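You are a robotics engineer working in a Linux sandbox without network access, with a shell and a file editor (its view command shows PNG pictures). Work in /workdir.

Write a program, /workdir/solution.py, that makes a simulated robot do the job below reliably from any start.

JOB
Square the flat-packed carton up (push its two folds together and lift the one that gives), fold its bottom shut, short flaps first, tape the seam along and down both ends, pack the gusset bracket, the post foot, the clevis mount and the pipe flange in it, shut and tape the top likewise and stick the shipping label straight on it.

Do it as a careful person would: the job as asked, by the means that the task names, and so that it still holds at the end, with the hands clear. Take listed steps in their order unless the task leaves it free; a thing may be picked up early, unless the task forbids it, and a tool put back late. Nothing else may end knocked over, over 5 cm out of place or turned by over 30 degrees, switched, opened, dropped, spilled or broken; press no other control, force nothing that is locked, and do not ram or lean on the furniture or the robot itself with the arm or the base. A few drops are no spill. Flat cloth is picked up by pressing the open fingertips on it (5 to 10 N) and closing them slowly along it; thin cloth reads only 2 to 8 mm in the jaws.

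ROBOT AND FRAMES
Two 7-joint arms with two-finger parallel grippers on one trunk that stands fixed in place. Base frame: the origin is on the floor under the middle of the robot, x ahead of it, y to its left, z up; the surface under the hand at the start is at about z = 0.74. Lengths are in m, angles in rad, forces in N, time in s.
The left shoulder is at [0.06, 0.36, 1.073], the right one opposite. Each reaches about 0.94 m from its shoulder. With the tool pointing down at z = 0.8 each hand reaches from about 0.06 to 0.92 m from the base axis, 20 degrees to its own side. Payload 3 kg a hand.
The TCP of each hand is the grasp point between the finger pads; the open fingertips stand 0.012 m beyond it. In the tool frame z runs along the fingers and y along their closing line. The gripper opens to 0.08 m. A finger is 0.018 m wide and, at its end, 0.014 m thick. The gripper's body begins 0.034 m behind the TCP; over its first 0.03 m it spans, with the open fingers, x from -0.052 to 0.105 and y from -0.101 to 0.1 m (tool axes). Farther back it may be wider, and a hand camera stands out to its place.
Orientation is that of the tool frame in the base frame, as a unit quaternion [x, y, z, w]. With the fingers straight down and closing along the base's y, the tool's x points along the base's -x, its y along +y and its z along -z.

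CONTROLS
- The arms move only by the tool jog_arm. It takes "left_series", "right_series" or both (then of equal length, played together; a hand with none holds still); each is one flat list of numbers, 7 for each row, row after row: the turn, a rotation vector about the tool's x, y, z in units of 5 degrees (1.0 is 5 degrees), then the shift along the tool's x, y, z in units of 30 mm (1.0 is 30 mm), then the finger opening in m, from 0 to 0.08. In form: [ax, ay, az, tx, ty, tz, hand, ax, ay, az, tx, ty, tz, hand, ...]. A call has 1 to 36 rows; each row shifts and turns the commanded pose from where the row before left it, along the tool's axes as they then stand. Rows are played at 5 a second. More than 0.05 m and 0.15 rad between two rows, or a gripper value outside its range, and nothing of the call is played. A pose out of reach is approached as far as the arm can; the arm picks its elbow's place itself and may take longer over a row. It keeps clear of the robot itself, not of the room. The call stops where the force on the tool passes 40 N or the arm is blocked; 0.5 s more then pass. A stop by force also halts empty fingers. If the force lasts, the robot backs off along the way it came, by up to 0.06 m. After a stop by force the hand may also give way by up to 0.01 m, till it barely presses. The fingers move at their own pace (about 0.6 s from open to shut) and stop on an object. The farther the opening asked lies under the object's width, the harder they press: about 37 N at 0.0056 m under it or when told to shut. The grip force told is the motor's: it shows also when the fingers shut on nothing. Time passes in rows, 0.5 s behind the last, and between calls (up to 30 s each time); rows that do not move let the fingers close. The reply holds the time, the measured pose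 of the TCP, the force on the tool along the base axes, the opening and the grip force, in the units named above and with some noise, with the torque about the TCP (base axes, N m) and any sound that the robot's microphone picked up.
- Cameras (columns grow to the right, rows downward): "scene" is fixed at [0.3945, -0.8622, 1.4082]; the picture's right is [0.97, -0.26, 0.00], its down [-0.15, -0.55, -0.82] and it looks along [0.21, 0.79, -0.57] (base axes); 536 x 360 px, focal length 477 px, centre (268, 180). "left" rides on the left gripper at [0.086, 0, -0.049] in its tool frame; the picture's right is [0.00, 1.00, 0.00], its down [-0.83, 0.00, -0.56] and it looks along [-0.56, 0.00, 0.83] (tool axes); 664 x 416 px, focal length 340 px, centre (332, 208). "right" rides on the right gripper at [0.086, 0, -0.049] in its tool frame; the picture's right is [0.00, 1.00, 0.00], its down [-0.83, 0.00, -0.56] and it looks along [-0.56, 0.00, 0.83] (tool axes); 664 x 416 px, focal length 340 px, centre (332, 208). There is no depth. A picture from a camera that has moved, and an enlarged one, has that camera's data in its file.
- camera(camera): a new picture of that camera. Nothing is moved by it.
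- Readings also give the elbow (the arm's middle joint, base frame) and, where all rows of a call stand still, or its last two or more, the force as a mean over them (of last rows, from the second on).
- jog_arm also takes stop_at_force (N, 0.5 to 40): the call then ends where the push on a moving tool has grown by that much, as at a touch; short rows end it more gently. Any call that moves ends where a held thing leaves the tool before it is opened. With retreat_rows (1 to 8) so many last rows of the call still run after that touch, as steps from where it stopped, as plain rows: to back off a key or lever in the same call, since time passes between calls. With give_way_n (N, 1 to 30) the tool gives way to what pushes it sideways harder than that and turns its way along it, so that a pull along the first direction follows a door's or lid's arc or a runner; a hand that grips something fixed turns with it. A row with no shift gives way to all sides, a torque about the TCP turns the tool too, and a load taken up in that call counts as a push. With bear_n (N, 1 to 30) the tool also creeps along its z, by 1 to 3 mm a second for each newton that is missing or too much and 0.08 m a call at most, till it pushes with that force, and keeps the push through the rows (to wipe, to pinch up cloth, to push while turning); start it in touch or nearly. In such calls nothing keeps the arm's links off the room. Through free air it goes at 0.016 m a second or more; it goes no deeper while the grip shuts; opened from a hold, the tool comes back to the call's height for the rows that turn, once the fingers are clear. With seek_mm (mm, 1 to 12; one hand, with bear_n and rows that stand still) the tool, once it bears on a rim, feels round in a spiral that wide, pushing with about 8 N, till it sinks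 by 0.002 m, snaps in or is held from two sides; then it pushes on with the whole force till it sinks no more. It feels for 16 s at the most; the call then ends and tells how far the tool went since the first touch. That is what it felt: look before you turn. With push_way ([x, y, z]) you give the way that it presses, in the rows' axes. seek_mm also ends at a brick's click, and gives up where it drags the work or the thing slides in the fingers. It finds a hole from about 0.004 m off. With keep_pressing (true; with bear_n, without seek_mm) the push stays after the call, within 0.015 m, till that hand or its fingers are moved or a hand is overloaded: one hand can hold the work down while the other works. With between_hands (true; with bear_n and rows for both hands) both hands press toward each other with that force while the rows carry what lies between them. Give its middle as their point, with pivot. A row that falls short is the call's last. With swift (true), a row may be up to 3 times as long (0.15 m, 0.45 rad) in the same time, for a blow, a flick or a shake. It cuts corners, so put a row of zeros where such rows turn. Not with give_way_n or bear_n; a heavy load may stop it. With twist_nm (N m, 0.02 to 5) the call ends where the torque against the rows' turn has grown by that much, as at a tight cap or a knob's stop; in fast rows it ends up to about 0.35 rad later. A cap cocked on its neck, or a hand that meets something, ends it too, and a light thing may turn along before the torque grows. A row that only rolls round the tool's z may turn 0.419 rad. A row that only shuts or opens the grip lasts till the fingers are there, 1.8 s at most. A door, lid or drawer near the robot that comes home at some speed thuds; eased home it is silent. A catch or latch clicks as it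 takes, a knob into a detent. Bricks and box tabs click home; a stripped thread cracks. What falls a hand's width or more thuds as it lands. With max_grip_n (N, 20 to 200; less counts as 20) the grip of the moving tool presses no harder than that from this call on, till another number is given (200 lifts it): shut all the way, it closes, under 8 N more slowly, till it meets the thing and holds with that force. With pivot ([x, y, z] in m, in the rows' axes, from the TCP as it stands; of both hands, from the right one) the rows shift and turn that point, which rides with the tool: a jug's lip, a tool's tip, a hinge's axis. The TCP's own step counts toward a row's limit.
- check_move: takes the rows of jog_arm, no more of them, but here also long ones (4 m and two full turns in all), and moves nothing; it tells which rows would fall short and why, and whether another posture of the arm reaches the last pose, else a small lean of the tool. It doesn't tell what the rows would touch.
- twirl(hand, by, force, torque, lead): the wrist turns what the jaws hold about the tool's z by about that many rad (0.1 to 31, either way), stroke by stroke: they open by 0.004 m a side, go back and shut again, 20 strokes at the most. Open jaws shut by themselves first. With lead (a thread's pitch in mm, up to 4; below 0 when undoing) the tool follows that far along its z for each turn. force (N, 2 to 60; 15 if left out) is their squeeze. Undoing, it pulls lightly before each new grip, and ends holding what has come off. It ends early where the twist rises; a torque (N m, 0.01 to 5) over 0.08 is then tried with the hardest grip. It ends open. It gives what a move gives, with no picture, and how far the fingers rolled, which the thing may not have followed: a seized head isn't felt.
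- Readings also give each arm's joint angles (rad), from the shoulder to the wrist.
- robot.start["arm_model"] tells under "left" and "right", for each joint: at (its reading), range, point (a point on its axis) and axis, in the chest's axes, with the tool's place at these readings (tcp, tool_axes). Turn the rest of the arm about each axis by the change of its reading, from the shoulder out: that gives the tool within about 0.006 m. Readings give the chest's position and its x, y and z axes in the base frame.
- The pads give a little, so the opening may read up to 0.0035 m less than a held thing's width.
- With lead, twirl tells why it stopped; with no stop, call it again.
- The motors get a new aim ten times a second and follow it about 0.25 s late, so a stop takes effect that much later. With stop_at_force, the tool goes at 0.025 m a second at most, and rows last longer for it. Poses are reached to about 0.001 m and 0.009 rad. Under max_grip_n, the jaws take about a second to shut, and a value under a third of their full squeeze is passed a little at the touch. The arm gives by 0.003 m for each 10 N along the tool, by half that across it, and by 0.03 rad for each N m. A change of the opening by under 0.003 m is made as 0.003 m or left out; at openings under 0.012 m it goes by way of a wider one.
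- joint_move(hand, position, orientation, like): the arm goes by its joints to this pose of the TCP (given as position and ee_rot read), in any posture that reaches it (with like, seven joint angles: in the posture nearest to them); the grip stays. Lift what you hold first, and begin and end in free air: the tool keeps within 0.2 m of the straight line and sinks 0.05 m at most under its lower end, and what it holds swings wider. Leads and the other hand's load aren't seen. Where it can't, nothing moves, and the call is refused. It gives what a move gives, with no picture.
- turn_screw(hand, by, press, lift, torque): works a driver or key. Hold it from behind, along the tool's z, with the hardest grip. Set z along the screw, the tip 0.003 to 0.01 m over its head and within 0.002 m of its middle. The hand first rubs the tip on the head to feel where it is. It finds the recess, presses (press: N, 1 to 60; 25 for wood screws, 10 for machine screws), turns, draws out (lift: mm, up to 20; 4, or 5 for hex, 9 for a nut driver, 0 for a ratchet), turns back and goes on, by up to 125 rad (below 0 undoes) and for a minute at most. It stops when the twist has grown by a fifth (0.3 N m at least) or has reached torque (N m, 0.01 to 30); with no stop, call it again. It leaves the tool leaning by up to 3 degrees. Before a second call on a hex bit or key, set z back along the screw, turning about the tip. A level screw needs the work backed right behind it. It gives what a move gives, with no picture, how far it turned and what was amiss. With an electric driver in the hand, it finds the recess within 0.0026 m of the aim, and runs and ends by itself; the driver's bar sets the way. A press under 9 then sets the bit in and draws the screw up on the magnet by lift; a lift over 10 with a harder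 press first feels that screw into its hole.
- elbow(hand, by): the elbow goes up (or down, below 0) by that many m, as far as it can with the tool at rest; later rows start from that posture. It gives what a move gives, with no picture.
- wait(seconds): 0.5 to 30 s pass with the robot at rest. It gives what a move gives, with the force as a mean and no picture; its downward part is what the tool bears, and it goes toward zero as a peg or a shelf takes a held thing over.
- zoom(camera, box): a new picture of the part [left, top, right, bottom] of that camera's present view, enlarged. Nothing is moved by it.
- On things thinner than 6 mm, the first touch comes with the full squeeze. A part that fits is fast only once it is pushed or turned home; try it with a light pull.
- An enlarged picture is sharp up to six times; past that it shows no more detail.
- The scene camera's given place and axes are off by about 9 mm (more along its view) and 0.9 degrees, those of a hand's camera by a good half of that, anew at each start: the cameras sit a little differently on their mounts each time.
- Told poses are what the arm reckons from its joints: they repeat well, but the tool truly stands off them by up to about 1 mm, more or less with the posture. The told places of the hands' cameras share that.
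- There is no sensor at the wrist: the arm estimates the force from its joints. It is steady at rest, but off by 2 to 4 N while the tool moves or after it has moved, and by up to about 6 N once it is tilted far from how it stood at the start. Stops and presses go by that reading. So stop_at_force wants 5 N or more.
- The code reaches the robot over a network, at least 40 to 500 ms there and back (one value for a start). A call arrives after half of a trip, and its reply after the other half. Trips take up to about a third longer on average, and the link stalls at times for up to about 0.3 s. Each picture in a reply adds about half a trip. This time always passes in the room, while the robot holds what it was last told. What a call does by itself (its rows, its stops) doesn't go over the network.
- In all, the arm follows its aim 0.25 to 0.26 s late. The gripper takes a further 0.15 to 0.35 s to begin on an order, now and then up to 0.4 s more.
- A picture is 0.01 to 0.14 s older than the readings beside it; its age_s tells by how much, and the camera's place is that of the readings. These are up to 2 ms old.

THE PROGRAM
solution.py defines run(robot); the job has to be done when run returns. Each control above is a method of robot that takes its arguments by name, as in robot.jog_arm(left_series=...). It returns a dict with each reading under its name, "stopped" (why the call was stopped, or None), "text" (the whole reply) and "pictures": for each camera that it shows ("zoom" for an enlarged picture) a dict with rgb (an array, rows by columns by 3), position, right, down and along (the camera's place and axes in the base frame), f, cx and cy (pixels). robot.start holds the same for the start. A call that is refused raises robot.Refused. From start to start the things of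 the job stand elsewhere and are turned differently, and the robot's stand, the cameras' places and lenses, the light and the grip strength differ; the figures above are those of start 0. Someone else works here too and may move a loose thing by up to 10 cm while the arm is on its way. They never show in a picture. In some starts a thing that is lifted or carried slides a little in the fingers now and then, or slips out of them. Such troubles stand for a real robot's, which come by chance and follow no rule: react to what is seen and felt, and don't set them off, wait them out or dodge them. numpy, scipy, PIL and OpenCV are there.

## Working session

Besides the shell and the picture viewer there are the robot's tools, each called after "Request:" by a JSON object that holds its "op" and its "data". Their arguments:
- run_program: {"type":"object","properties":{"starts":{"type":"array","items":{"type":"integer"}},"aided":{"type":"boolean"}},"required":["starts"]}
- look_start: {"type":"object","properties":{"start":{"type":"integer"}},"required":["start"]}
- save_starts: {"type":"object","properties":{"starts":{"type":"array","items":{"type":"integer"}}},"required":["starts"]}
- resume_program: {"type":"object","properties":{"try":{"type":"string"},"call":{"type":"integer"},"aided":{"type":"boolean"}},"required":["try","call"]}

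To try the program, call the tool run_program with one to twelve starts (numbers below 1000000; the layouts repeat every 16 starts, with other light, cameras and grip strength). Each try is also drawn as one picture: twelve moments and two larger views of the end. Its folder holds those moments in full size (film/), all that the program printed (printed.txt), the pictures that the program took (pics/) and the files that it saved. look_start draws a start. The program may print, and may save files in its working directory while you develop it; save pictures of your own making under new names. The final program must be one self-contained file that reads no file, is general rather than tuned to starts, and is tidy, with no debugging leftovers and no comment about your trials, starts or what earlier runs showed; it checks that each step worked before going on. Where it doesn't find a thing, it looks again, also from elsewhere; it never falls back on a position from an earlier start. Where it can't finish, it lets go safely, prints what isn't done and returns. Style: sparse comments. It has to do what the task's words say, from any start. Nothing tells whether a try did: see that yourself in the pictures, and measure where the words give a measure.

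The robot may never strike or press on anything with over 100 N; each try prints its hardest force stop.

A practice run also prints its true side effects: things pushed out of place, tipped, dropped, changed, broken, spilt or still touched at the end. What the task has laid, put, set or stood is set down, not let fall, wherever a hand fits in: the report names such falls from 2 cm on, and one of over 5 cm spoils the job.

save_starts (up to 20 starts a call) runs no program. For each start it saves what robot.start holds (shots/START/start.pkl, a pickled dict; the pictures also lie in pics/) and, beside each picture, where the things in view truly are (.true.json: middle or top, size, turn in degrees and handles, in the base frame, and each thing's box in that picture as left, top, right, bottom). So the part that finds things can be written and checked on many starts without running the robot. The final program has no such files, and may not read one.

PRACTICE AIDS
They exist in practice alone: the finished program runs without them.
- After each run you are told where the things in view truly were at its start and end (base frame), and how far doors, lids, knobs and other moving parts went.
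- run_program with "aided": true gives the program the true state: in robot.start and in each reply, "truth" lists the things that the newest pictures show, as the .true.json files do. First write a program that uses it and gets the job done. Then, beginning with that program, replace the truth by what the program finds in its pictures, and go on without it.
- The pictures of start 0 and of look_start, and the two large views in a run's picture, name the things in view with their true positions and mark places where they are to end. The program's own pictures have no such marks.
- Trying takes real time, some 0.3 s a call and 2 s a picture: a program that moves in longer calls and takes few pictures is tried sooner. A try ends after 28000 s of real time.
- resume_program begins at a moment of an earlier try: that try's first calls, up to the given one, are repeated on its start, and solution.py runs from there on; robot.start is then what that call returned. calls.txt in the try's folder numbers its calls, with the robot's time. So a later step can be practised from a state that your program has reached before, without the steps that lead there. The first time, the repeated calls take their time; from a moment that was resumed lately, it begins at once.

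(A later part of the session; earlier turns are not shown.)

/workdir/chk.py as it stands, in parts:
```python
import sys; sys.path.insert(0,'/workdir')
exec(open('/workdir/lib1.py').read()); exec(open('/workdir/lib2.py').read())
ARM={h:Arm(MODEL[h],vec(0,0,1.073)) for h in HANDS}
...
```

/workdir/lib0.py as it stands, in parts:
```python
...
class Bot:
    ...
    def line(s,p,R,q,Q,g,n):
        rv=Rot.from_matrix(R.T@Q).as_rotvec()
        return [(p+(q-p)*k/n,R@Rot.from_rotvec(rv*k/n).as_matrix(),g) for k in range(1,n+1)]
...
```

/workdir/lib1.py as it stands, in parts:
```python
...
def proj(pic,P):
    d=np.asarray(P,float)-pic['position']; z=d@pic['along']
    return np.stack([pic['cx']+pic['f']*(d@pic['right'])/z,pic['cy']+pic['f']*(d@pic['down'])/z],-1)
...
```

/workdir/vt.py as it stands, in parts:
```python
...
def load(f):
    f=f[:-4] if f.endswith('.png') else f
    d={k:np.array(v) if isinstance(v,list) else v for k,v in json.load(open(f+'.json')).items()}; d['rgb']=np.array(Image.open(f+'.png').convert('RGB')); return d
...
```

Request:
{"op": "run_program", "data": {"starts": [8,9,10,11,12,13,14,15], "aided": true}}

```text
start 8: the program ran to its end; ended at 84 s after 60 calls; force stops 0; side effects: none; picture: runs/048_start8/film.png
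truly, at the start (base frame, m): flat-packed carton middle [0.679, -0.186, 0.742], turned -74.0 degrees; gusset bracket middle [0.573, 0.014, 0.759], turned -21.0 degrees; flat-packed carton inside top [0.636, -0.198, 0.818], turned -74.0 degrees; post foot middle [0.592, 0.158, 0.759], turned 40.0 degrees; clevis mount middle [0.666, -0.028, 0.759], turned -165.0 degrees; pipe flange middle [0.695, 0.098, 0.758], turned 47.0 degrees; shipping label middle [0.843, 0.016, 0.815], turned -68.0 degrees; flat-packed carton back bottom flap middle [0.634, -0.355, 0.751], turned to 0.0 degrees (shut 90.0, open 0.0); flat-packed carton front bottom flap middle [0.593, -0.21, 0.742], turned to 0.0 degrees (shut 90.0, open 0.0); flat-packed carton back wall middle [0.72, -0.331, 0.751], turned to 178.0 degrees (shut 90.0, open 0.0); flat-packed carton left bottom flap middle [0.589, -0.18, 0.748], turned to 0.0 degrees (shut 90.0, open 0.0); flat-packed carton left wall middle [0.671, -0.157, 0.748], turned to 2.0 degrees (shut 90.0, open 0.0); small crate middle [0.76, 0.33, 0.777], turned 1.0 degrees; flat-packed carton back top flap middle [0.805, -0.306, 0.751], turned to 0.0 degrees (shut 90.0, open 0.0); flat-packed carton front top flap middle [0.765, -0.162, 0.742], turned to 0.0 degrees (shut 90.0, open 0.0); red tape gun middle [0.694, -0.546, 0.769], turned 23.0 degrees
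truly, at the end (base frame, m): flat-packed carton middle [0.679, -0.186, 0.742], turned -74.0 degrees; gusset bracket middle [0.573, 0.014, 0.759], turned -21.0 degrees; flat-packed carton inside top [0.636, -0.198, 0.818], turned -74.0 degrees; post foot middle [0.592, 0.158, 0.759], turned 40.0 degrees; clevis mount middle [0.666, -0.028, 0.759], turned -165.0 degrees; pipe flange middle [0.695, 0.098, 0.758], turned 47.0 degrees; shipping label middle [0.843, 0.016, 0.815], turned -68.0 degrees; small crate middle [0.76, 0.33, 0.777], turned 1.0 degrees
truly, parts that move: flat-packed carton back bottom flap turns from 90 (shut) to 0 (open) degrees: 0 at the start, 0 to 0 on the way, 0 at the end; flat-packed carton front bottom flap turns from 90 (shut) to 0 (open) degrees: 0 at the start, 0 to 0 on the way, 0 at the end; flat-packed carton back wall turns from 90 (shut) to 0 (open) degrees: 178 at the start, 178 to 178 on the way, 178 at the end; flat-packed carton left bottom flap turns from 90 (shut) to 0 (open) degrees: 0 at the start, 0 to 0 on the way, 0 at the end; flat-packed carton left wall turns from 90 (shut) to 0 (open) degrees: 2 at the start, 2 to 2 on the way, 2 at the end; flat-packed carton back top flap turns from 90 (shut) to 0 (open) degrees: 0 at the start, 0 to 0 on the way, 0 at the end; flat-packed carton front top flap turns from 90 (shut) to 0 (open) degrees: 0 at the start, 0 to 0 on the way, 0 at the end; flat-packed carton left top flap turns from 90 (shut) to 0 (open) degrees: 0 at the start, 0 to 0 on the way, 0 at the end
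carton [ 0.7   -0.258  0.742] -74.0

start 9: the program crashed; ended at 43 s after 30 calls; force stops 0; side effects: none; picture: runs/048_start9/film.png
truly, at the start (base frame, m): flat-packed carton middle [0.634, -0.175, 0.742], turned -89.0 degrees; gusset bracket middle [0.526, 0.013, 0.759], turned -77.0 degrees; flat-packed carton inside top [0.59, -0.176, 0.818], turned -89.0 degrees; post foot middle [0.535, 0.144, 0.759], turned -133.0 degrees; clevis mount middle [0.638, 0.041, 0.759], turned -62.0 degrees; pipe flange middle [0.647, 0.166, 0.758], turned 52.0 degrees; shipping label middle [0.77, 0.074, 0.815], turned -108.0 degrees; flat-packed carton back wall middle [0.637, -0.325, 0.751], turned to 178.0 degrees (shut 90.0, open 0.0); flat-packed carton left wall middle [0.633, -0.145, 0.748], turned to 2.0 degrees (shut 90.0, open 0.0); flat-packed carton back bottom flap middle [0.549, -0.326, 0.751], turned to 0.0 degrees (shut 90.0, open 0.0); flat-packed carton back top flap middle [0.726, -0.323, 0.751], turned to 0.0 degrees (shut 90.0, open 0.0); flat-packed carton right wall middle [0.638, -0.355, 0.744], turned to 2.0 degrees (shut 90.0, open 0.0); flat-packed carton front bottom flap middle [0.545, -0.177, 0.742], turned to 0.0 degrees (shut 90.0, open 0.0); flat-packed carton front top flap middle [0.723, -0.173, 0.742], turned to 0.0 degrees (shut 90.0, open 0.0); flat-packed carton left bottom flap middle [0.549, -0.146, 0.748], turned to 0.0 degrees (shut 90.0, open 0.0); flat-packed carton left top flap middle [0.718, -0.143, 0.748], turned to 0.0 degrees (shut 90.0, open 0.0)
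truly, at the end (base frame, m): flat-packed carton middle [0.634, -0.175, 0.742], turned -89.0 degrees; gusset bracket middle [0.526, 0.013, 0.759], turned -77.0 degrees; flat-packed carton inside top [0.59, -0.176, 0.818], turned -89.0 degrees; post foot middle [0.535, 0.144, 0.759], turned -133.0 degrees; clevis mount middle [0.638, 0.041, 0.759], turned -62.0 degrees; pipe flange middle [0.647, 0.166, 0.758], turned 52.0 degrees; shipping label middle [0.77, 0.074, 0.815], turned -108.0 degrees
truly, parts that move: flat-packed carton back wall turns from 90 (shut) to 0 (open) degrees: 178 at the start, 178 to 178 on the way, 178 at the end; flat-packed carton left wall turns from 90 (shut) to 0 (open) degrees: 2 at the start, 2 to 2 on the way, 2 at the end; flat-packed carton back bottom flap turns from 90 (shut) to 0 (open) degrees: 0 at the start, 0 to 0 on the way, 0 at the end; flat-packed carton back top flap turns from 90 (shut) to 0 (open) degrees: 0 at the start, 0 to 0 on the way, 0 at the end; flat-packed carton right wall turns from 90 (shut) to 0 (open) degrees: 2 at the start, 2 to 2 on the way, 2 at the end; flat-packed carton front bottom flap turns from 90 (shut) to 0 (open) degrees: 0 at the start, 0 to 0 on the way, 0 at the end; flat-packed carton front top flap turns from 90 (shut) to 0 (open) degrees: 0 at the start, 0 to 0 on the way, 0 at the end; flat-packed carton left bottom flap turns from 90 (shut) to 0 (open) degrees: 0 at the start, 0 to 0 on the way, 0 at the end
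carton [ 0.635 -0.25   0.742] -89.0
Traceback (most recent call last):
  File "solution.py", line 136, in run
    try: main(robot)
         ~~~~^^^^^^^
  File "solution.py", line 403, in main
    g=t['red tape gun']; c=vec(*g['centre'])
      ~^^^^^^^^^^^^^^^^
KeyError: 'red tape gun'

start 10: the program ran to its end; ended at 88 s after 60 calls; force stops 0; side effects: none; picture: runs/048_start10/film.png
truly, at the start (base frame, m): flat-packed carton middle [0.64, -0.175, 0.742], turned -90.0 degrees; gusset bracket middle [0.517, 0.029, 0.759], turned -105.0 degrees; flat-packed carton inside top [0.595, -0.175, 0.818], turned -90.0 degrees; post foot middle [0.511, 0.21, 0.759], turned -106.0 degrees; clevis mount middle [0.642, 0.018, 0.759], turned -134.0 degrees; pipe flange middle [0.655, 0.166, 0.758], turned 30.0 degrees; shipping label middle [0.75, 0.06, 0.815], turned -90.0 degrees; flat-packed carton back wall middle [0.64, -0.325, 0.751], turned to 178.0 degrees (shut 90.0, open 0.0); flat-packed carton back bottom flap middle [0.551, -0.325, 0.751], turned to 0.0 degrees (shut 90.0, open 0.0); flat-packed carton back top flap middle [0.729, -0.325, 0.751], turned to 0.0 degrees (shut 90.0, open 0.0); flat-packed carton front bottom flap middle [0.551, -0.175, 0.742], turned to 0.0 degrees (shut 90.0, open 0.0); flat-packed carton left wall middle [0.64, -0.145, 0.748], turned to 2.0 degrees (shut 90.0, open 0.0); flat-packed carton left bottom flap middle [0.555, -0.145, 0.748], turned to 0.0 degrees (shut 90.0, open 0.0); small crate middle [0.71, 0.33, 0.777], turned 1.0 degrees; flat-packed carton front top flap middle [0.729, -0.175, 0.742], turned to 0.0 degrees (shut 90.0, open 0.0); red tape gun middle [0.664, -0.573, 0.769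], turned 5.0 degrees
truly, at the end (base frame, m): flat-packed carton middle [0.64, -0.175, 0.742], turned -90.0 degrees; gusset bracket middle [0.517, 0.029, 0.759], turned -105.0 degrees; flat-packed carton inside top [0.595, -0.175, 0.818], turned -90.0 degrees; post foot middle [0.511, 0.21, 0.759], turned -106.0 degrees; clevis mount middle [0.642, 0.018, 0.759], turned -134.0 degrees; pipe flange middle [0.655, 0.166, 0.758], turned 30.0 degrees; shipping label middle [0.75, 0.06, 0.815], turned -90.0 degrees; small crate middle [0.71, 0.33, 0.777], turned 1.0 degrees; label feeder middle [0.776, 0.06, 0.777], turned -90.0 degrees
truly, parts that move: flat-packed carton back wall turns from 90 (shut) to 0 (open) degrees: 178 at the start, 178 to 178 on the way, 178 at the end; flat-packed carton back bottom flap turns from 90 (shut) to 0 (open) degrees: 0 at the start, 0 to 0 on the way, 0 at the end; flat-packed carton back top flap turns from 90 (shut) to 0 (open) degrees: 0 at the start, 0 to 0 on the way, 0 at the end; flat-packed carton front bottom flap turns from 90 (shut) to 0 (open) degrees: 0 at the start, 0 to 0 on the way, 0 at the end; flat-packed carton left wall turns from 90 (shut) to 0 (open) degrees: 2 at the start, 2 to 2 on the way, 2 at the end; flat-packed carton left bottom flap turns from 90 (shut) to 0 (open) degrees: 0 at the start, 0 to 0 on the way, 0 at the end; flat-packed carton front top flap turns from 90 (shut) to 0 (open) degrees: 0 at the start, 0 to 0 on the way, 0 at the end; flat-packed carton left top flap turns from 90 (shut) to 0 (open) degrees: 0 at the start, 0 to 0 on the way, 0 at the end
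carton [ 0.64  -0.25   0.742] -90.0

start 11: the program ran to its end; ended at 82 s after 60 calls; force stops 0; side effects: none; picture: runs/048_start11/film.png
truly, at the start (base frame, m): flat-packed carton middle [0.628, -0.218, 0.742], turned -91.0 degrees; gusset bracket middle [0.644, 0.065, 0.759], turned 132.0 degrees; flat-packed carton inside top [0.583, -0.218, 0.818], turned -91.0 degrees; post foot middle [0.529, 0.161, 0.759], turned 168.0 degrees; clevis mount middle [0.707, 0.173, 0.759], turned 125.0 degrees; pipe flange middle [0.538, 0.019, 0.758], turned 30.0 degrees; shipping label middle [0.79, 0.044, 0.815], turned -121.0 degrees; flat-packed carton back wall middle [0.626, -0.368, 0.751], turned to 178.0 degrees (shut 90.0, open 0.0); flat-packed carton left wall middle [0.628, -0.188, 0.748], turned to 2.0 degrees (shut 90.0, open 0.0); flat-packed carton front bottom flap middle [0.539, -0.217, 0.742], turned to 0.0 degrees (shut 90.0, open 0.0); flat-packed carton left bottom flap middle [0.543, -0.187, 0.748], turned to 0.0 degrees (shut 90.0, open 0.0); flat-packed carton back bottom flap middle [0.537, -0.367, 0.751], turned to 0.0 degrees (shut 90.0, open 0.0); flat-packed carton right wall middle [0.626, -0.398, 0.744], turned to 2.0 degrees (shut 90.0, open 0.0); flat-packed carton left top flap middle [0.713, -0.189, 0.748], turned to 0.0 degrees (shut 90.0, open 0.0); flat-packed carton front top flap middle [0.717, -0.219, 0.742], turned to 0.0 degrees (shut 90.0, open 0.0); flat-packed carton back top flap middle [0.715, -0.369, 0.751], turned to 0.0 degrees (shut 90.0, open 0.0)
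truly, at the end (base frame, m): flat-packed carton middle [0.628, -0.218, 0.742], turned -91.0 degrees; gusset bracket middle [0.644, 0.065, 0.759], turned 132.0 degrees; flat-packed carton inside top [0.583, -0.218, 0.818], turned -91.0 degrees; post foot middle [0.529, 0.161, 0.759], turned 168.0 degrees; clevis mount middle [0.707, 0.173, 0.759], turned 125.0 degrees; pipe flange middle [0.538, 0.019, 0.758], turned 30.0 degrees; shipping label middle [0.79, 0.044, 0.815], turned -121.0 degrees; small crate middle [0.71, 0.33, 0.777], turned 1.0 degrees; label feeder middle [0.813, 0.03, 0.777], turned -121.0 degrees
truly, parts that move: flat-packed carton back wall turns from 90 (shut) to 0 (open) degrees: 178 at the start, 178 to 178 on the way, 178 at the end; flat-packed carton left wall turns from 90 (shut) to 0 (open) degrees: 2 at the start, 2 to 2 on the way, 2 at the end; flat-packed carton front bottom flap turns from 90 (shut) to 0 (open) degrees: 0 at the start, 0 to 0 on the way, 0 at the end; flat-packed carton left bottom flap turns from 90 (shut) to 0 (open) degrees: 0 at the start, 0 to 0 on the way, 0 at the end; flat-packed carton back bottom flap turns from 90 (shut) to 0 (open) degrees: 0 at the start, 0 to 0 on the way, 0 at the end; flat-packed carton right wall turns from 90 (shut) to 0 (open) degrees: 2 at the start, 2 to 2 on the way, 2 at the end; flat-packed carton left top flap turns from 90 (shut) to 0 (open) degrees: 0 at the start, 0 to 0 on the way, 0 at the end; flat-packed carton front top flap turns from 90 (shut) to 0 (open) degrees: 0 at the start, 0 to 0 on the way, 0 at the end
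carton [ 0.627 -0.293  0.742] -91.0

start 12: the program ran to its end; ended at 78 s after 60 calls; force stops 0; side effects: none; picture: runs/048_start12/film.png
truly, at the start (base frame, m): flat-packed carton middle [0.49, -0.084, 0.742], turned -78.0 degrees; gusset bracket middle [0.54, 0.106, 0.759], turned -42.0 degrees; flat-packed carton inside top [0.446, -0.093, 0.818], turned -78.0 degrees; post foot middle [0.427, 0.19, 0.759], turned 157.0 degrees; clevis mount middle [0.383, 0.286, 0.759], turned -78.0 degrees; pipe flange middle [0.569, 0.214, 0.758], turned -164.0 degrees; shipping label middle [0.671, 0.179, 0.815], turned -112.0 degrees; flat-packed carton left top flap middle [0.567, -0.037, 0.748], turned to 0.0 degrees (shut 90.0, open 0.0); flat-packed carton front top flap middle [0.577, -0.066, 0.742], turned to 0.0 degrees (shut 90.0, open 0.0); flat-packed carton back top flap middle [0.607, -0.213, 0.751], turned to 0.0 degrees (shut 90.0, open 0.0); flat-packed carton left wall middle [0.484, -0.054, 0.748], turned to 2.0 degrees (shut 90.0, open 0.0); flat-packed carton back wall middle [0.52, -0.23, 0.751], turned to 178.0 degrees (shut 90.0, open 0.0); small crate middle [0.61, 0.43, 0.777], turned 1.0 degrees; flat-packed carton right wall middle [0.526, -0.26, 0.744], turned to 2.0 degrees (shut 90.0, open 0.0); flat-packed carton left bottom flap middle [0.401, -0.071, 0.748], turned to 0.0 degrees (shut 90.0, open 0.0); flat-packed carton front bottom flap middle [0.403, -0.101, 0.742], turned to 0.0 degrees (shut 90.0, open 0.0)
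truly, at the end (base frame, m): flat-packed carton middle [0.49, -0.084, 0.742], turned -78.0 degrees; gusset bracket middle [0.54, 0.106, 0.759], turned -42.0 degrees; flat-packed carton inside top [0.446, -0.093, 0.818], turned -78.0 degrees; post foot middle [0.427, 0.19, 0.759], turned 157.0 degrees; clevis mount middle [0.383, 0.286, 0.759], turned -78.0 degrees; pipe flange middle [0.569, 0.214, 0.758], turned -164.0 degrees; shipping label middle [0.671, 0.179, 0.815], turned -112.0 degrees; label feeder middle [0.695, 0.169, 0.777], turned -112.0 degrees; small crate middle [0.61, 0.43, 0.777], turned 1.0 degrees; flat-packed carton left top flap middle [0.567, -0.037, 0.748], turned to 0.0 degrees (shut 90.0, open 0.0); red tape gun middle [0.562, -0.439, 0.769], turned 16.0 degrees; flat-packed carton left wall middle [0.484, -0.054, 0.748], turned to 2.0 degrees (shut 90.0, open 0.0)
truly, parts that move: flat-packed carton left top flap turns from 90 (shut) to 0 (open) degrees: 0 at the start, 0 to 0 on the way, 0 at the end; flat-packed carton front top flap turns from 90 (shut) to 0 (open) degrees: 0 at the start, 0 to 0 on the way, 0 at the end; flat-packed carton back top flap turns from 90 (shut) to 0 (open) degrees: 0 at the start, 0 to 0 on the way, 0 at the end; flat-packed carton left wall turns from 90 (shut) to 0 (open) degrees: 2 at the start, 2 to 2 on the way, 2 at the end; flat-packed carton back wall turns from 90 (shut) to 0 (open) degrees: 178 at the start, 178 to 178 on the way, 178 at the end; flat-packed carton right wall turns from 90 (shut) to 0 (open) degrees: 2 at the start, 2 to 2 on the way, 2 at the end; flat-packed carton left bottom flap turns from 90 (shut) to 0 (open) degrees: 0 at the start, 0 to 0 on the way, 0 at the end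; flat-packed carton front bottom flap turns from 90 (shut) to 0 (open) degrees: 0 at the start, 0 to 0 on the way, 0 at the end
carton [ 0.506 -0.157  0.742] -78.0

start 13: the program ran to its end; ended at 95 s after 60 calls; force stops 0; side effects: none; picture: runs/048_start13/film.png
truly, at the start (base frame, m): flat-packed carton middle [0.64, -0.143, 0.742], turned -92.0 degrees; gusset bracket middle [0.519, 0.063, 0.759], turned 74.0 degrees; flat-packed carton inside top [0.595, -0.141, 0.818], turned -92.0 degrees; post foot middle [0.494, 0.156, 0.759], turned -26.0 degrees; clevis mount middle [0.639, 0.051, 0.759], turned -105.0 degrees; pipe flange middle [0.604, 0.198, 0.758], turned -120.0 degrees; shipping label middle [0.755, 0.089, 0.815], turned -94.0 degrees; flat-packed carton back bottom flap middle [0.545, -0.289, 0.751], turned to 0.0 degrees (shut 90.0, open 0.0); flat-packed carton front bottom flap middle [0.551, -0.139, 0.742], turned to 0.0 degrees (shut 90.0, open 0.0); flat-packed carton back wall middle [0.633, -0.292, 0.751], turned to 178.0 degrees (shut 90.0, open 0.0); flat-packed carton left bottom flap middle [0.556, -0.109, 0.748], turned to 0.0 degrees (shut 90.0, open 0.0); flat-packed carton right bottom flap middle [0.547, -0.319, 0.744], turned to -0.0 degrees (shut 90.0, open 0.0); flat-packed carton left wall middle [0.641, -0.112, 0.748], turned to 2.0 degrees (shut 90.0, open 0.0); flat-packed carton right wall middle [0.632, -0.323, 0.744], turned to 2.0 degrees (shut 90.0, open 0.0); flat-packed carton back top flap middle [0.722, -0.296, 0.751], turned to 0.0 degrees (shut 90.0, open 0.0); flat-packed carton front top flap middle [0.728, -0.146, 0.742], turned to 0.0 degrees (shut 90.0, open 0.0)
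truly, at the end (base frame, m): flat-packed carton middle [0.64, -0.143, 0.742], turned -92.0 degrees; gusset bracket middle [0.519, 0.063, 0.759], turned 74.0 degrees; flat-packed carton inside top [0.595, -0.141, 0.818], turned -92.0 degrees; post foot middle [0.494, 0.156, 0.759], turned -26.0 degrees; clevis mount middle [0.639, 0.051, 0.759], turned -105.0 degrees; pipe flange middle [0.604, 0.198, 0.758], turned -120.0 degrees; shipping label middle [0.755, 0.089, 0.815], turned -94.0 degrees; small crate middle [0.66, 0.38, 0.777], turned 1.0 degrees; label feeder middle [0.781, 0.087, 0.777], turned -94.0 degrees
truly, parts that move: flat-packed carton back bottom flap turns from 90 (shut) to 0 (open) degrees: 0 at the start, 0 to 0 on the way, 0 at the end; flat-packed carton front bottom flap turns from 90 (shut) to 0 (open) degrees: 0 at the start, 0 to 0 on the way, 0 at the end; flat-packed carton back wall turns from 90 (shut) to 0 (open) degrees: 178 at the start, 178 to 178 on the way, 178 at the end; flat-packed carton left bottom flap turns from 90 (shut) to 0 (open) degrees: 0 at the start, 0 to 0 on the way, 0 at the end; flat-packed carton right bottom flap turns from 90 (shut) to 0 (open) degrees: -0 at the start, -0 to -0 on the way, -0 at the end; flat-packed carton left wall turns from 90 (shut) to 0 (open) degrees: 2 at the start, 2 to 2 on the way, 2 at the end; flat-packed carton right wall turns from 90 (shut) to 0 (open) degrees: 2 at the start, 2 to 2 on the way, 2 at the end; flat-packed carton back top flap turns from 90 (shut) to 0 (open) degrees: 0 at the start, 0 to 0 on the way, 0 at the end
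carton [ 0.637 -0.218  0.742] -92.0

start 14: the program ran to its end; ended at 78 s after 60 calls; force stops 0; side effects: none; picture: runs/048_start14/film.png
truly, at the start (base frame, m): flat-packed carton middle [0.54, -0.125, 0.742], turned -90.0 degrees; gusset bracket middle [0.389, 0.055, 0.759], turned 108.0 degrees; flat-packed carton inside top [0.495, -0.125, 0.818], turned -90.0 degrees; post foot middle [0.435, 0.19, 0.759], turned -96.0 degrees; clevis mount middle [0.52, 0.044, 0.759], turned -106.0 degrees; pipe flange middle [0.547, 0.165, 0.758], turned 87.0 degrees; shipping label middle [0.65, 0.11, 0.815], turned -90.0 degrees; flat-packed carton back wall middle [0.54, -0.275, 0.751], turned to 178.0 degrees (shut 90.0, open 0.0); flat-packed carton right wall middle [0.54, -0.305, 0.744], turned to 2.0 degrees (shut 90.0, open 0.0); flat-packed carton back bottom flap middle [0.451, -0.275, 0.751], turned to 0.0 degrees (shut 90.0, open 0.0); flat-packed carton back top flap middle [0.629, -0.275, 0.751], turned to 0.0 degrees (shut 90.0, open 0.0); label feeder middle [0.676, 0.11, 0.777], turned -90.0 degrees; flat-packed carton right bottom flap middle [0.455, -0.305, 0.744], turned to -0.0 degrees (shut 90.0, open 0.0); flat-packed carton left wall middle [0.54, -0.095, 0.748], turned to 2.0 degrees (shut 90.0, open 0.0); flat-packed carton front bottom flap middle [0.451, -0.125, 0.742], turned to 0.0 degrees (shut 90.0, open 0.0); flat-packed carton front top flap middle [0.629, -0.125, 0.742], turned to 0.0 degrees (shut 90.0, open 0.0)
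truly, at the end (base frame, m): flat-packed carton middle [0.54, -0.125, 0.742], turned -90.0 degrees; gusset bracket middle [0.389, 0.055, 0.759], turned 108.0 degrees; flat-packed carton inside top [0.495, -0.125, 0.818], turned -90.0 degrees; post foot middle [0.435, 0.19, 0.759], turned -96.0 degrees; clevis mount middle [0.52, 0.044, 0.759], turned -106.0 degrees; pipe flange middle [0.547, 0.165, 0.758], turned 87.0 degrees; shipping label middle [0.65, 0.11, 0.815], turned -90.0 degrees; label feeder middle [0.676, 0.11, 0.777], turned -90.0 degrees; small crate middle [0.61, 0.38, 0.777], turned 1.0 degrees; red tape gun middle [0.564, -0.523, 0.769], turned 5.0 degrees
truly, parts that move: flat-packed carton back wall turns from 90 (shut) to 0 (open) degrees: 178 at the start, 178 to 178 on the way, 178 at the end; flat-packed carton right wall turns from 90 (shut) to 0 (open) degrees: 2 at the start, 2 to 2 on the way, 2 at the end; flat-packed carton back bottom flap turns from 90 (shut) to 0 (open) degrees: 0 at the start, 0 to 0 on the way, 0 at the end; flat-packed carton back top flap turns from 90 (shut) to 0 (open) degrees: 0 at the start, 0 to 0 on the way, 0 at the end; flat-packed carton right bottom flap turns from 90 (shut) to 0 (open) degrees: -0 at the start, -0 to -0 on the way, -0 at the end; flat-packed carton left wall turns from 90 (shut) to 0 (open) degrees: 2 at the start, 2 to 2 on the way, 2 at the end; flat-packed carton front bottom flap turns from 90 (shut) to 0 (open) degrees: 0 at the start, 0 to 0 on the way, 0 at the end; flat-packed carton front top flap turns from 90 (shut) to 0 (open) degrees: 0 at the start, 0 to 0 on the way, 0 at the end
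carton [ 0.54  -0.2    0.742] -90.0

start 15: the program ran to its end; ended at 68 s after 60 calls; force stops 0; side effects: none; picture: runs/048_start15/film.png
truly, at the start (base frame, m): flat-packed carton middle [0.596, -0.159, 0.742], turned -114.0 degrees; gusset bracket middle [0.486, 0.034, 0.759], turned 119.0 degrees; flat-packed carton inside top [0.556, -0.141, 0.818], turned -114.0 degrees; post foot middle [0.481, 0.147, 0.759], turned 0.0 degrees; clevis mount middle [0.57, 0.084, 0.759], turned -72.0 degrees; pipe flange middle [0.592, 0.173, 0.758], turned 0.0 degrees; shipping label middle [0.697, 0.101, 0.815], turned -81.0 degrees; flat-packed carton back wall middle [0.534, -0.296, 0.751], turned to 178.0 degrees (shut 90.0, open 0.0); flat-packed carton back bottom flap middle [0.453, -0.259, 0.751], turned to 0.0 degrees (shut 90.0, open 0.0); flat-packed carton right wall middle [0.522, -0.323, 0.744], turned to 2.0 degrees (shut 90.0, open 0.0); flat-packed carton right bottom flap middle [0.445, -0.288, 0.744], turned to -0.0 degrees (shut 90.0, open 0.0); flat-packed carton back top flap middle [0.615, -0.333, 0.751], turned to 0.0 degrees (shut 90.0, open 0.0); small crate middle [0.66, 0.38, 0.777], turned 1.0 degrees; flat-packed carton right top flap middle [0.599, -0.358, 0.744], turned to -0.0 degrees (shut 90.0, open 0.0); flat-packed carton front bottom flap middle [0.516, -0.122, 0.742], turned to 0.0 degrees (shut 90.0, open 0.0); flat-packed carton left wall middle [0.609, -0.132, 0.748], turned to 2.0 degrees (shut 90.0, open 0.0)
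truly, at the end (base frame, m): flat-packed carton middle [0.596, -0.159, 0.742], turned -114.0 degrees; gusset bracket middle [0.486, 0.034, 0.759], turned 119.0 degrees; flat-packed carton inside top [0.556, -0.141, 0.818], turned -114.0 degrees; post foot middle [0.481, 0.147, 0.759], turned 0.0 degrees; clevis mount middle [0.57, 0.084, 0.759], turned -72.0 degrees; pipe flange middle [0.592, 0.173, 0.758], turned 0.0 degrees; shipping label middle [0.697, 0.101, 0.815], turned -81.0 degrees; label feeder middle [0.722, 0.105, 0.777], turned -81.0 degrees; small crate middle [0.66, 0.38, 0.777], turned 1.0 degrees; red tape gun middle [0.623, -0.49, 0.769], turned -7.0 degrees
truly, parts that move: flat-packed carton back wall turns from 90 (shut) to 0 (open) degrees: 178 at the start, 178 to 178 on the way, 178 at the end; flat-packed carton back bottom flap turns from 90 (shut) to 0 (open) degrees: 0 at the start, 0 to 0 on the way, 0 at the end; flat-packed carton right wall turns from 90 (shut) to 0 (open) degrees: 2 at the start, 2 to 2 on the way, 2 at the end; flat-packed carton right bottom flap turns from 90 (shut) to 0 (open) degrees: -0 at the start, -0 to -0 on the way, -0 at the end; flat-packed carton back top flap turns from 90 (shut) to 0 (open) degrees: 0 at the start, 0 to 0 on the way, 0 at the end; flat-packed carton right top flap turns from 90 (shut) to 0 (open) degrees: -0 at the start, -0 to -0 on the way, -0 at the end; flat-packed carton front bottom flap turns from 90 (shut) to 0 (open) degrees: 0 at the start, 0 to 0 on the way, 0 at the end; flat-packed carton left wall turns from 90 (shut) to 0 (open) degrees: 2 at the start, 2 to 2 on the way, 2 at the end
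carton [ 0.565 -0.228  0.742] -114.0
```

```bash
cd /workdir; cat > sv.py <<'E'
import pickle,glob,numpy as np,cv2
from PIL import Image
def survey(i):
    f=glob.glob('/workdir/runs/04[78]_start%d/survey.pkl'%i)[0]; D=pickle.load(open(f,'rb')); S={}; t={}
    for d in D:
        p={k:(cv2.imdecode(v,1) if k=='rgb' else (v if np.ndim(v) else v.item())) for k,v in d['pic'].items()}; p['tool']=d['tool']; p['cam']=d['cam']
        S[d['tag']+':'+d['cam'][0]]=p
        for x in d['truth'] or []: t[x['name']]=x
    return S,t
def save(im,f='a'): Image.fromarray(np.ascontiguousarray(im).astype('u1')).save('/workdir/tmp/%s.png'%f)
def tile(ims,cols,sc=1):
    ims=[cv2.resize(np.ascontiguousarray(i if i.ndim==3 else np.dstack([i]*3)).astype('u1'),None,fx=sc,fy=sc,interpolation=cv2.INTER_AREA if sc<1 else cv2.INTER_CUBIC) for i in ims]
    h=max(i.shape[0] for i in ims); w=max(i.shape[1] for i in ims); M=np.zeros((h*((len(ims)+cols-1)//cols),w*cols,3),'u1')
    for k,i in enumerate(ims): M[k//cols*h:k//cols*h+i.shape[0],k%cols*w:k%cols*w+i.shape[1]]=i
    return M
E
python3 - <<'E'
from sv import *
S,t=survey(8); print({k:(v if k!='rgb' else v.shape) for k,v in S['overz0:l'].items()})
save(tile([p['rgb'] for p in S.values()],5,.6)); print(list(S))
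E
```

```text
{'position': array([0.4198, 0.1407, 1.2198]), 'right': array([ 0.0157,  0.9992, -0.036 ]), 'down': array([ 9.217e-01, -6.000e-04,  3.878e-01]), 'along': array([ 0.3875, -0.0392, -0.9211]), 'f': 679.4, 'cx': 332.0, 'cy': 416.0, 'age_s': 0.044, 'rgb': (416, 664, 3), 'tool': (array([0.4944, 0.1367, 1.1552]), array([[-0.98024056,  0.01434269, -0.19728843],
       [ 0.02146904,  0.99919019, -0.03403014],
       [ 0.19664058, -0.03759332, -0.97975468]])), 'cam': 'left'}
['over:l', 'over:r', 'over:s', 'overz0:l', 'overz1:l', 'c0:l', 'c1:l', 'c2:l', 'c0:r', 'c1:r', 'c2:r', 'g0:r', 'g1:r', 'l0:l', 'h gusset bracket:l', 'h post foot:l', 'h clevis mount:l', 'h pipe flange:l', 'over2:l', 'side:l', 'sidez:l', 'end:s']
```

View /workdir/tmp/a.png

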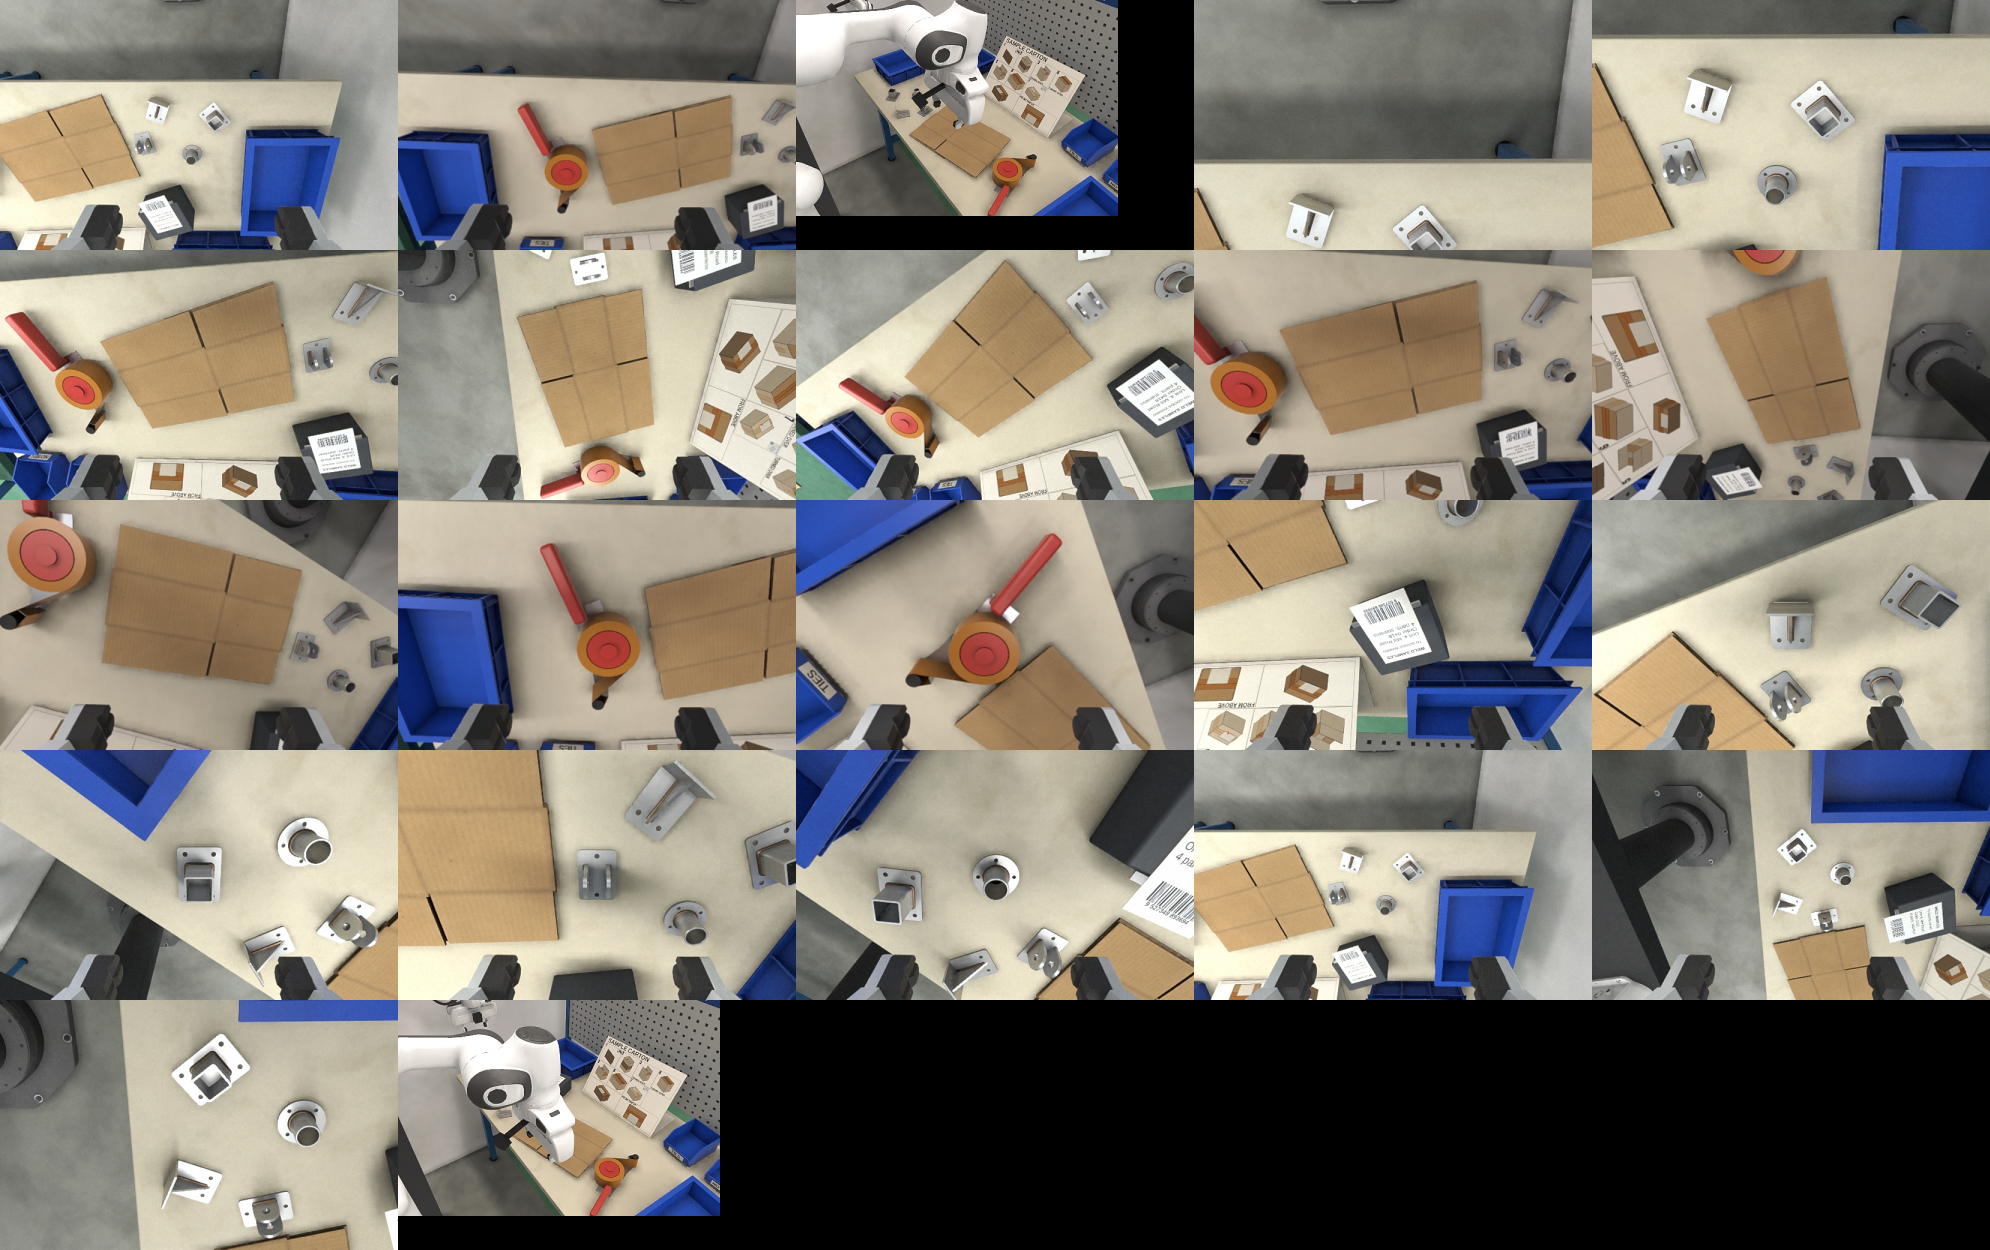

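```bash
cd /workdir; cat > tmp/map2.py <<'E'
import sys; sys.path.insert(0,'/workdir')
from sv import *
exec(open('/workdir/lib1.py').read())
ims=[]
for i in range(16):
    S,t=survey(i); res=.0028
    xs=np.arange(1.05,.28,-res); ys=np.arange(.5,-.85,-res); Yy,Xx=np.meshgrid(ys,xs); P=np.dstack([Xx,Yy,Xx*0+.745])
    out=[]
    for k in ('over:l','over:r'):
        uv=(proj(S[k],P)-.5).astype('f4'); out.append(cv2.remap(S[k]['rgb'],uv[...,0],uv[...,1],cv2.INTER_LINEAR))
    im=np.where((Yy>-.15)[...,None],out[0],out[1]).copy()
    ov=im.copy()
    for x in np.arange(.3,1.01,.1): r=int((1.05-x)/res); cv2.line(ov,(0,r),(im.shape[1],r),(255,0,0) if abs(x-.6)<.01 else (0,0,0),1); cv2.putText(im,'%.1f'%x,(0,r-2),0,.35,(255,255,0))
    for y in np.arange(-.8,.41,.1): c=int((.5-y)/res); cv2.line(ov,(c,0),(c,im.shape[0]),(255,0,0) if abs(y)<.01 else (0,0,0),1)
    im=cv2.addWeighted(im,.7,ov,.3,0); cv2.putText(im,str(i),(30,im.shape[0]-8),0,.7,(0,255,255),2)
    ims.append(im); g=t.get('red tape gun'); print(i,g and (g['centre'],g['yaw']),t['small crate']['centre'],[n for n in t if 'carton' not in n and n.split()[-1] not in 'gun crate label feeder bracket foot mount flange'])
save(tile(ims,4))
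E
python3 tmp/map2.py
```

```text
0 ([0.613, -0.573, 0.769], 5.0) [0.66, 0.33, 0.777] []
1 ([0.637, -0.461, 0.769], 11.0) [0.66, 0.43, 0.777] ['leaflet', 'bench bin']
2 ([0.811, -0.532, 0.769], -5.0) [0.81, 0.38, 0.777] ['bench bin']
3 ([0.713, -0.573, 0.769], 5.0) [0.76, 0.33, 0.777] []
4 ([0.663, -0.573, 0.769], 5.0) [0.71, 0.33, 0.777] []
5 ([0.614, -0.523, 0.769], 5.0) [0.66, 0.38, 0.777] []
6 ([0.748, -0.575, 0.769], -15.0) [0.76, 0.33, 0.777] ['bench bin']
7 ([0.763, -0.573, 0.769], 5.0) [0.81, 0.33, 0.777] []
8 ([0.694, -0.546, 0.769], 23.0) [0.76, 0.33, 0.777] []Traceback (most recent call last):
  File "/workdir/tmp/map2.py", line 16, in <module>
    ims.append(im); g=t.get('red tape gun'); print(i,g and (g['centre'],g['yaw']),t['small crate']['centre'],[n for n in t if 'carton' not in n and n.split()[-1] not in 'gun crate label feeder bracket foot mount flange'])
                                                                                  ~^^^^^^^^^^^^^^^
KeyError: 'small crate'
```

View /workdir/tmp/a.png

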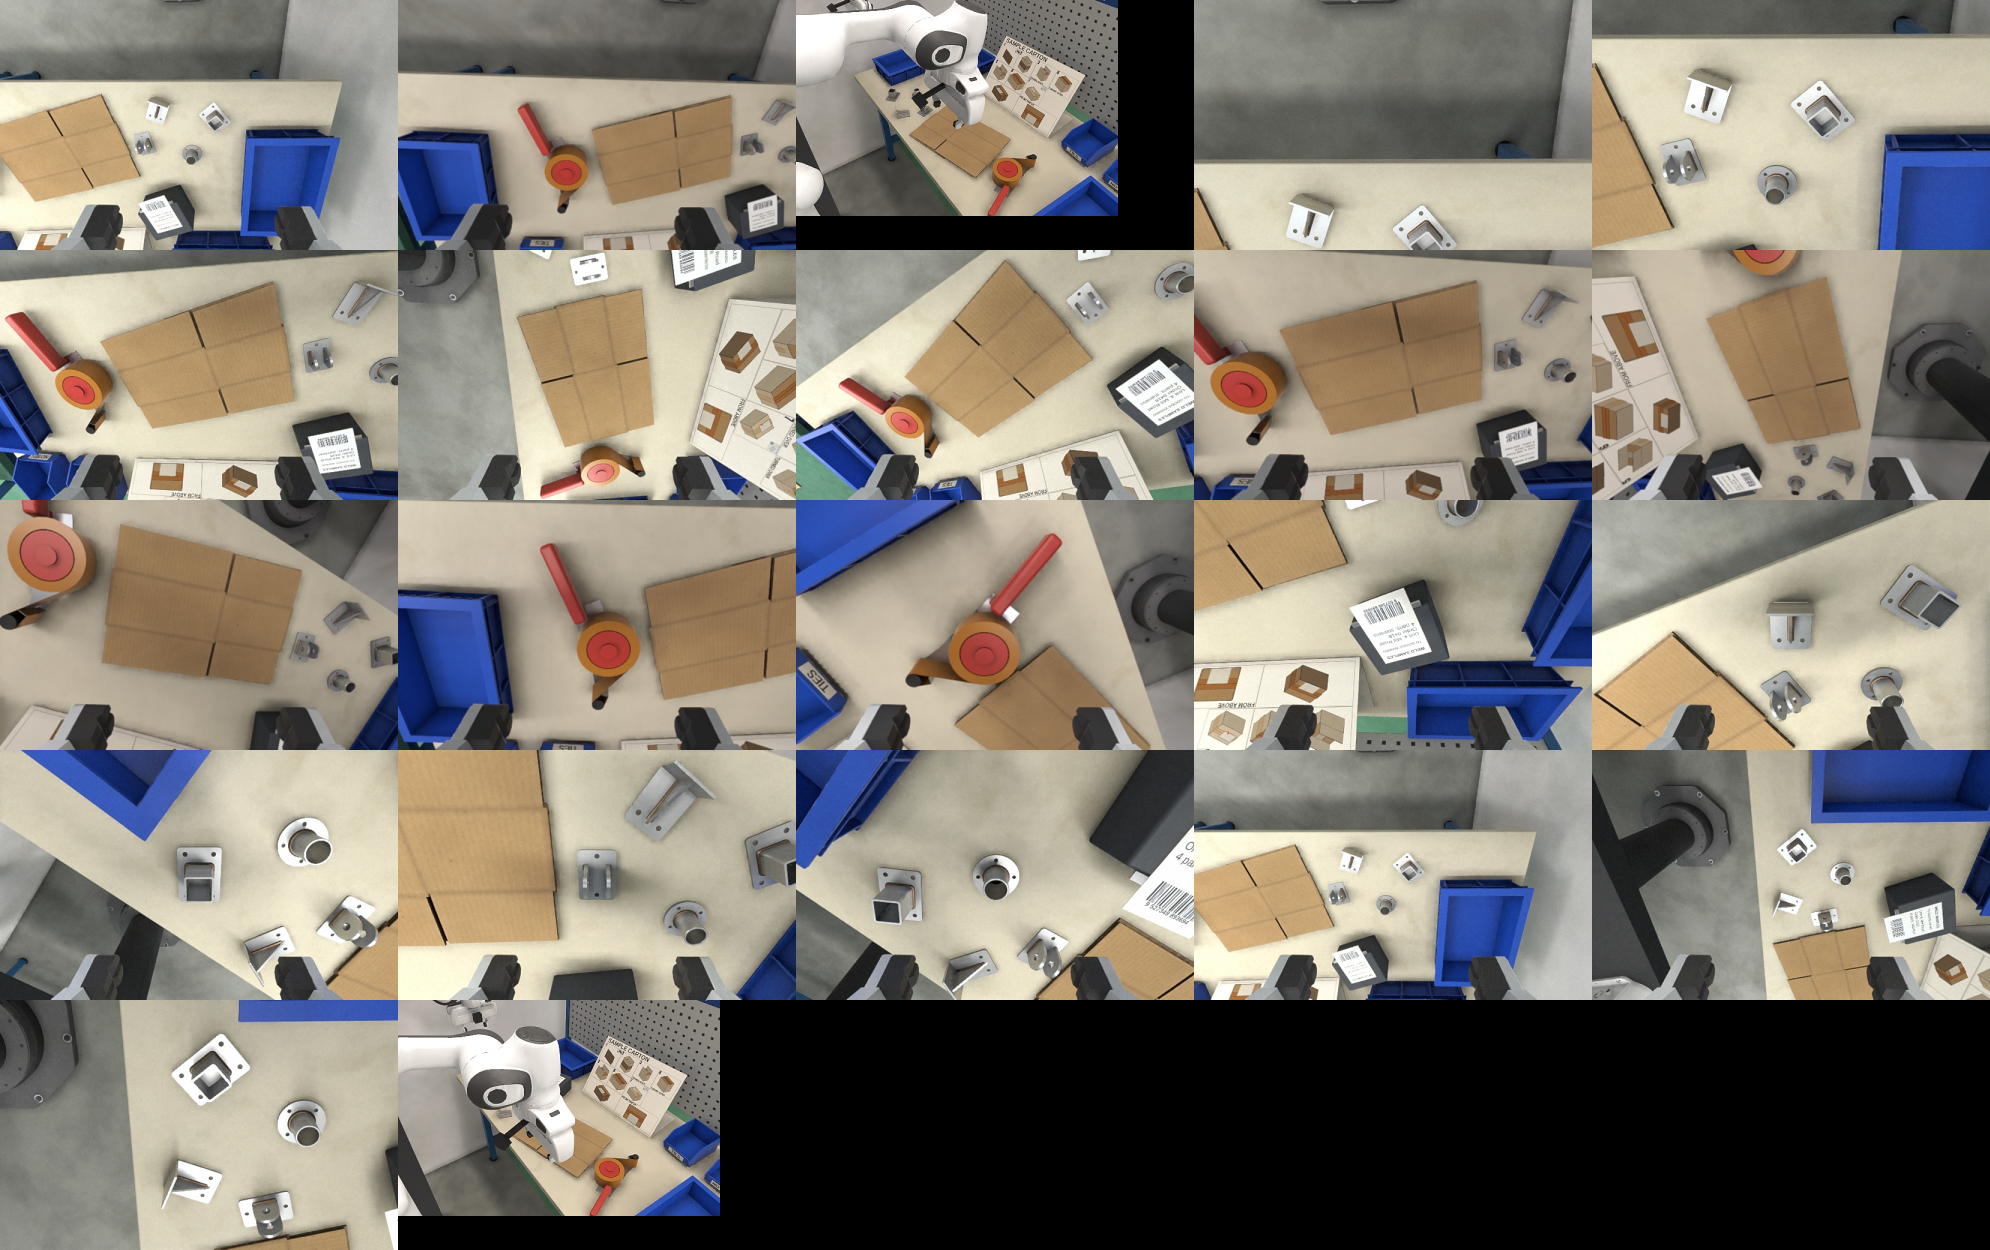

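```bash
cd /workdir; sed -i "s/t\['small crate'\]\['centre'\],//" tmp/map2.py; python3 tmp/map2.py | tail -7; python3 -c "
from sv import *
S,t=survey(9); print(list(t)); S,t=survey(1); print(t['leaflet'],t['bench bin'])"
```

```text
9 None []
10 ([0.664, -0.573, 0.769], 5.0) ['leaflet']
11 ([0.67, -0.61, 0.769], -3.0) ['leaflet']
12 ([0.562, -0.439, 0.769], 16.0) []
13 ([0.661, -0.513, 0.769], 3.0) ['leaflet', 'bench bin']
14 ([0.564, -0.523, 0.769], 5.0) []
15 ([0.623, -0.49, 0.769], -7.0) ['leaflet']
['flat-packed carton', 'gusset bracket', 'flat-packed carton inside', 'post foot', 'clevis mount', 'pipe flange', 'shipping label', 'flat-packed carton right bottom flap', 'flat-packed carton back bottom flap', 'flat-packed carton left bottom flap', 'flat-packed carton front bottom flap', 'flat-packed carton left wall', 'flat-packed carton back wall', 'flat-packed carton right wall', 'flat-packed carton left top flap', 'flat-packed carton front top flap', 'flat-packed carton back top flap', 'flat-packed carton right top flap']
{'name': 'leaflet', 'centre': [0.972, -0.154, 0.873], 'size': [0.42, 0.193, 0.265], 'yaw': -95.0, 'tilt': 0, 'foot_top_z': [0.74, 1.005]} {'name': 'bench bin', 'centre': [0.99, -0.51, 0.782], 'size': [0.13, 0.18, 0.085], 'yaw': -93.0, 'tilt': 0, 'foot_top_z': [0.74, 0.825]}
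```

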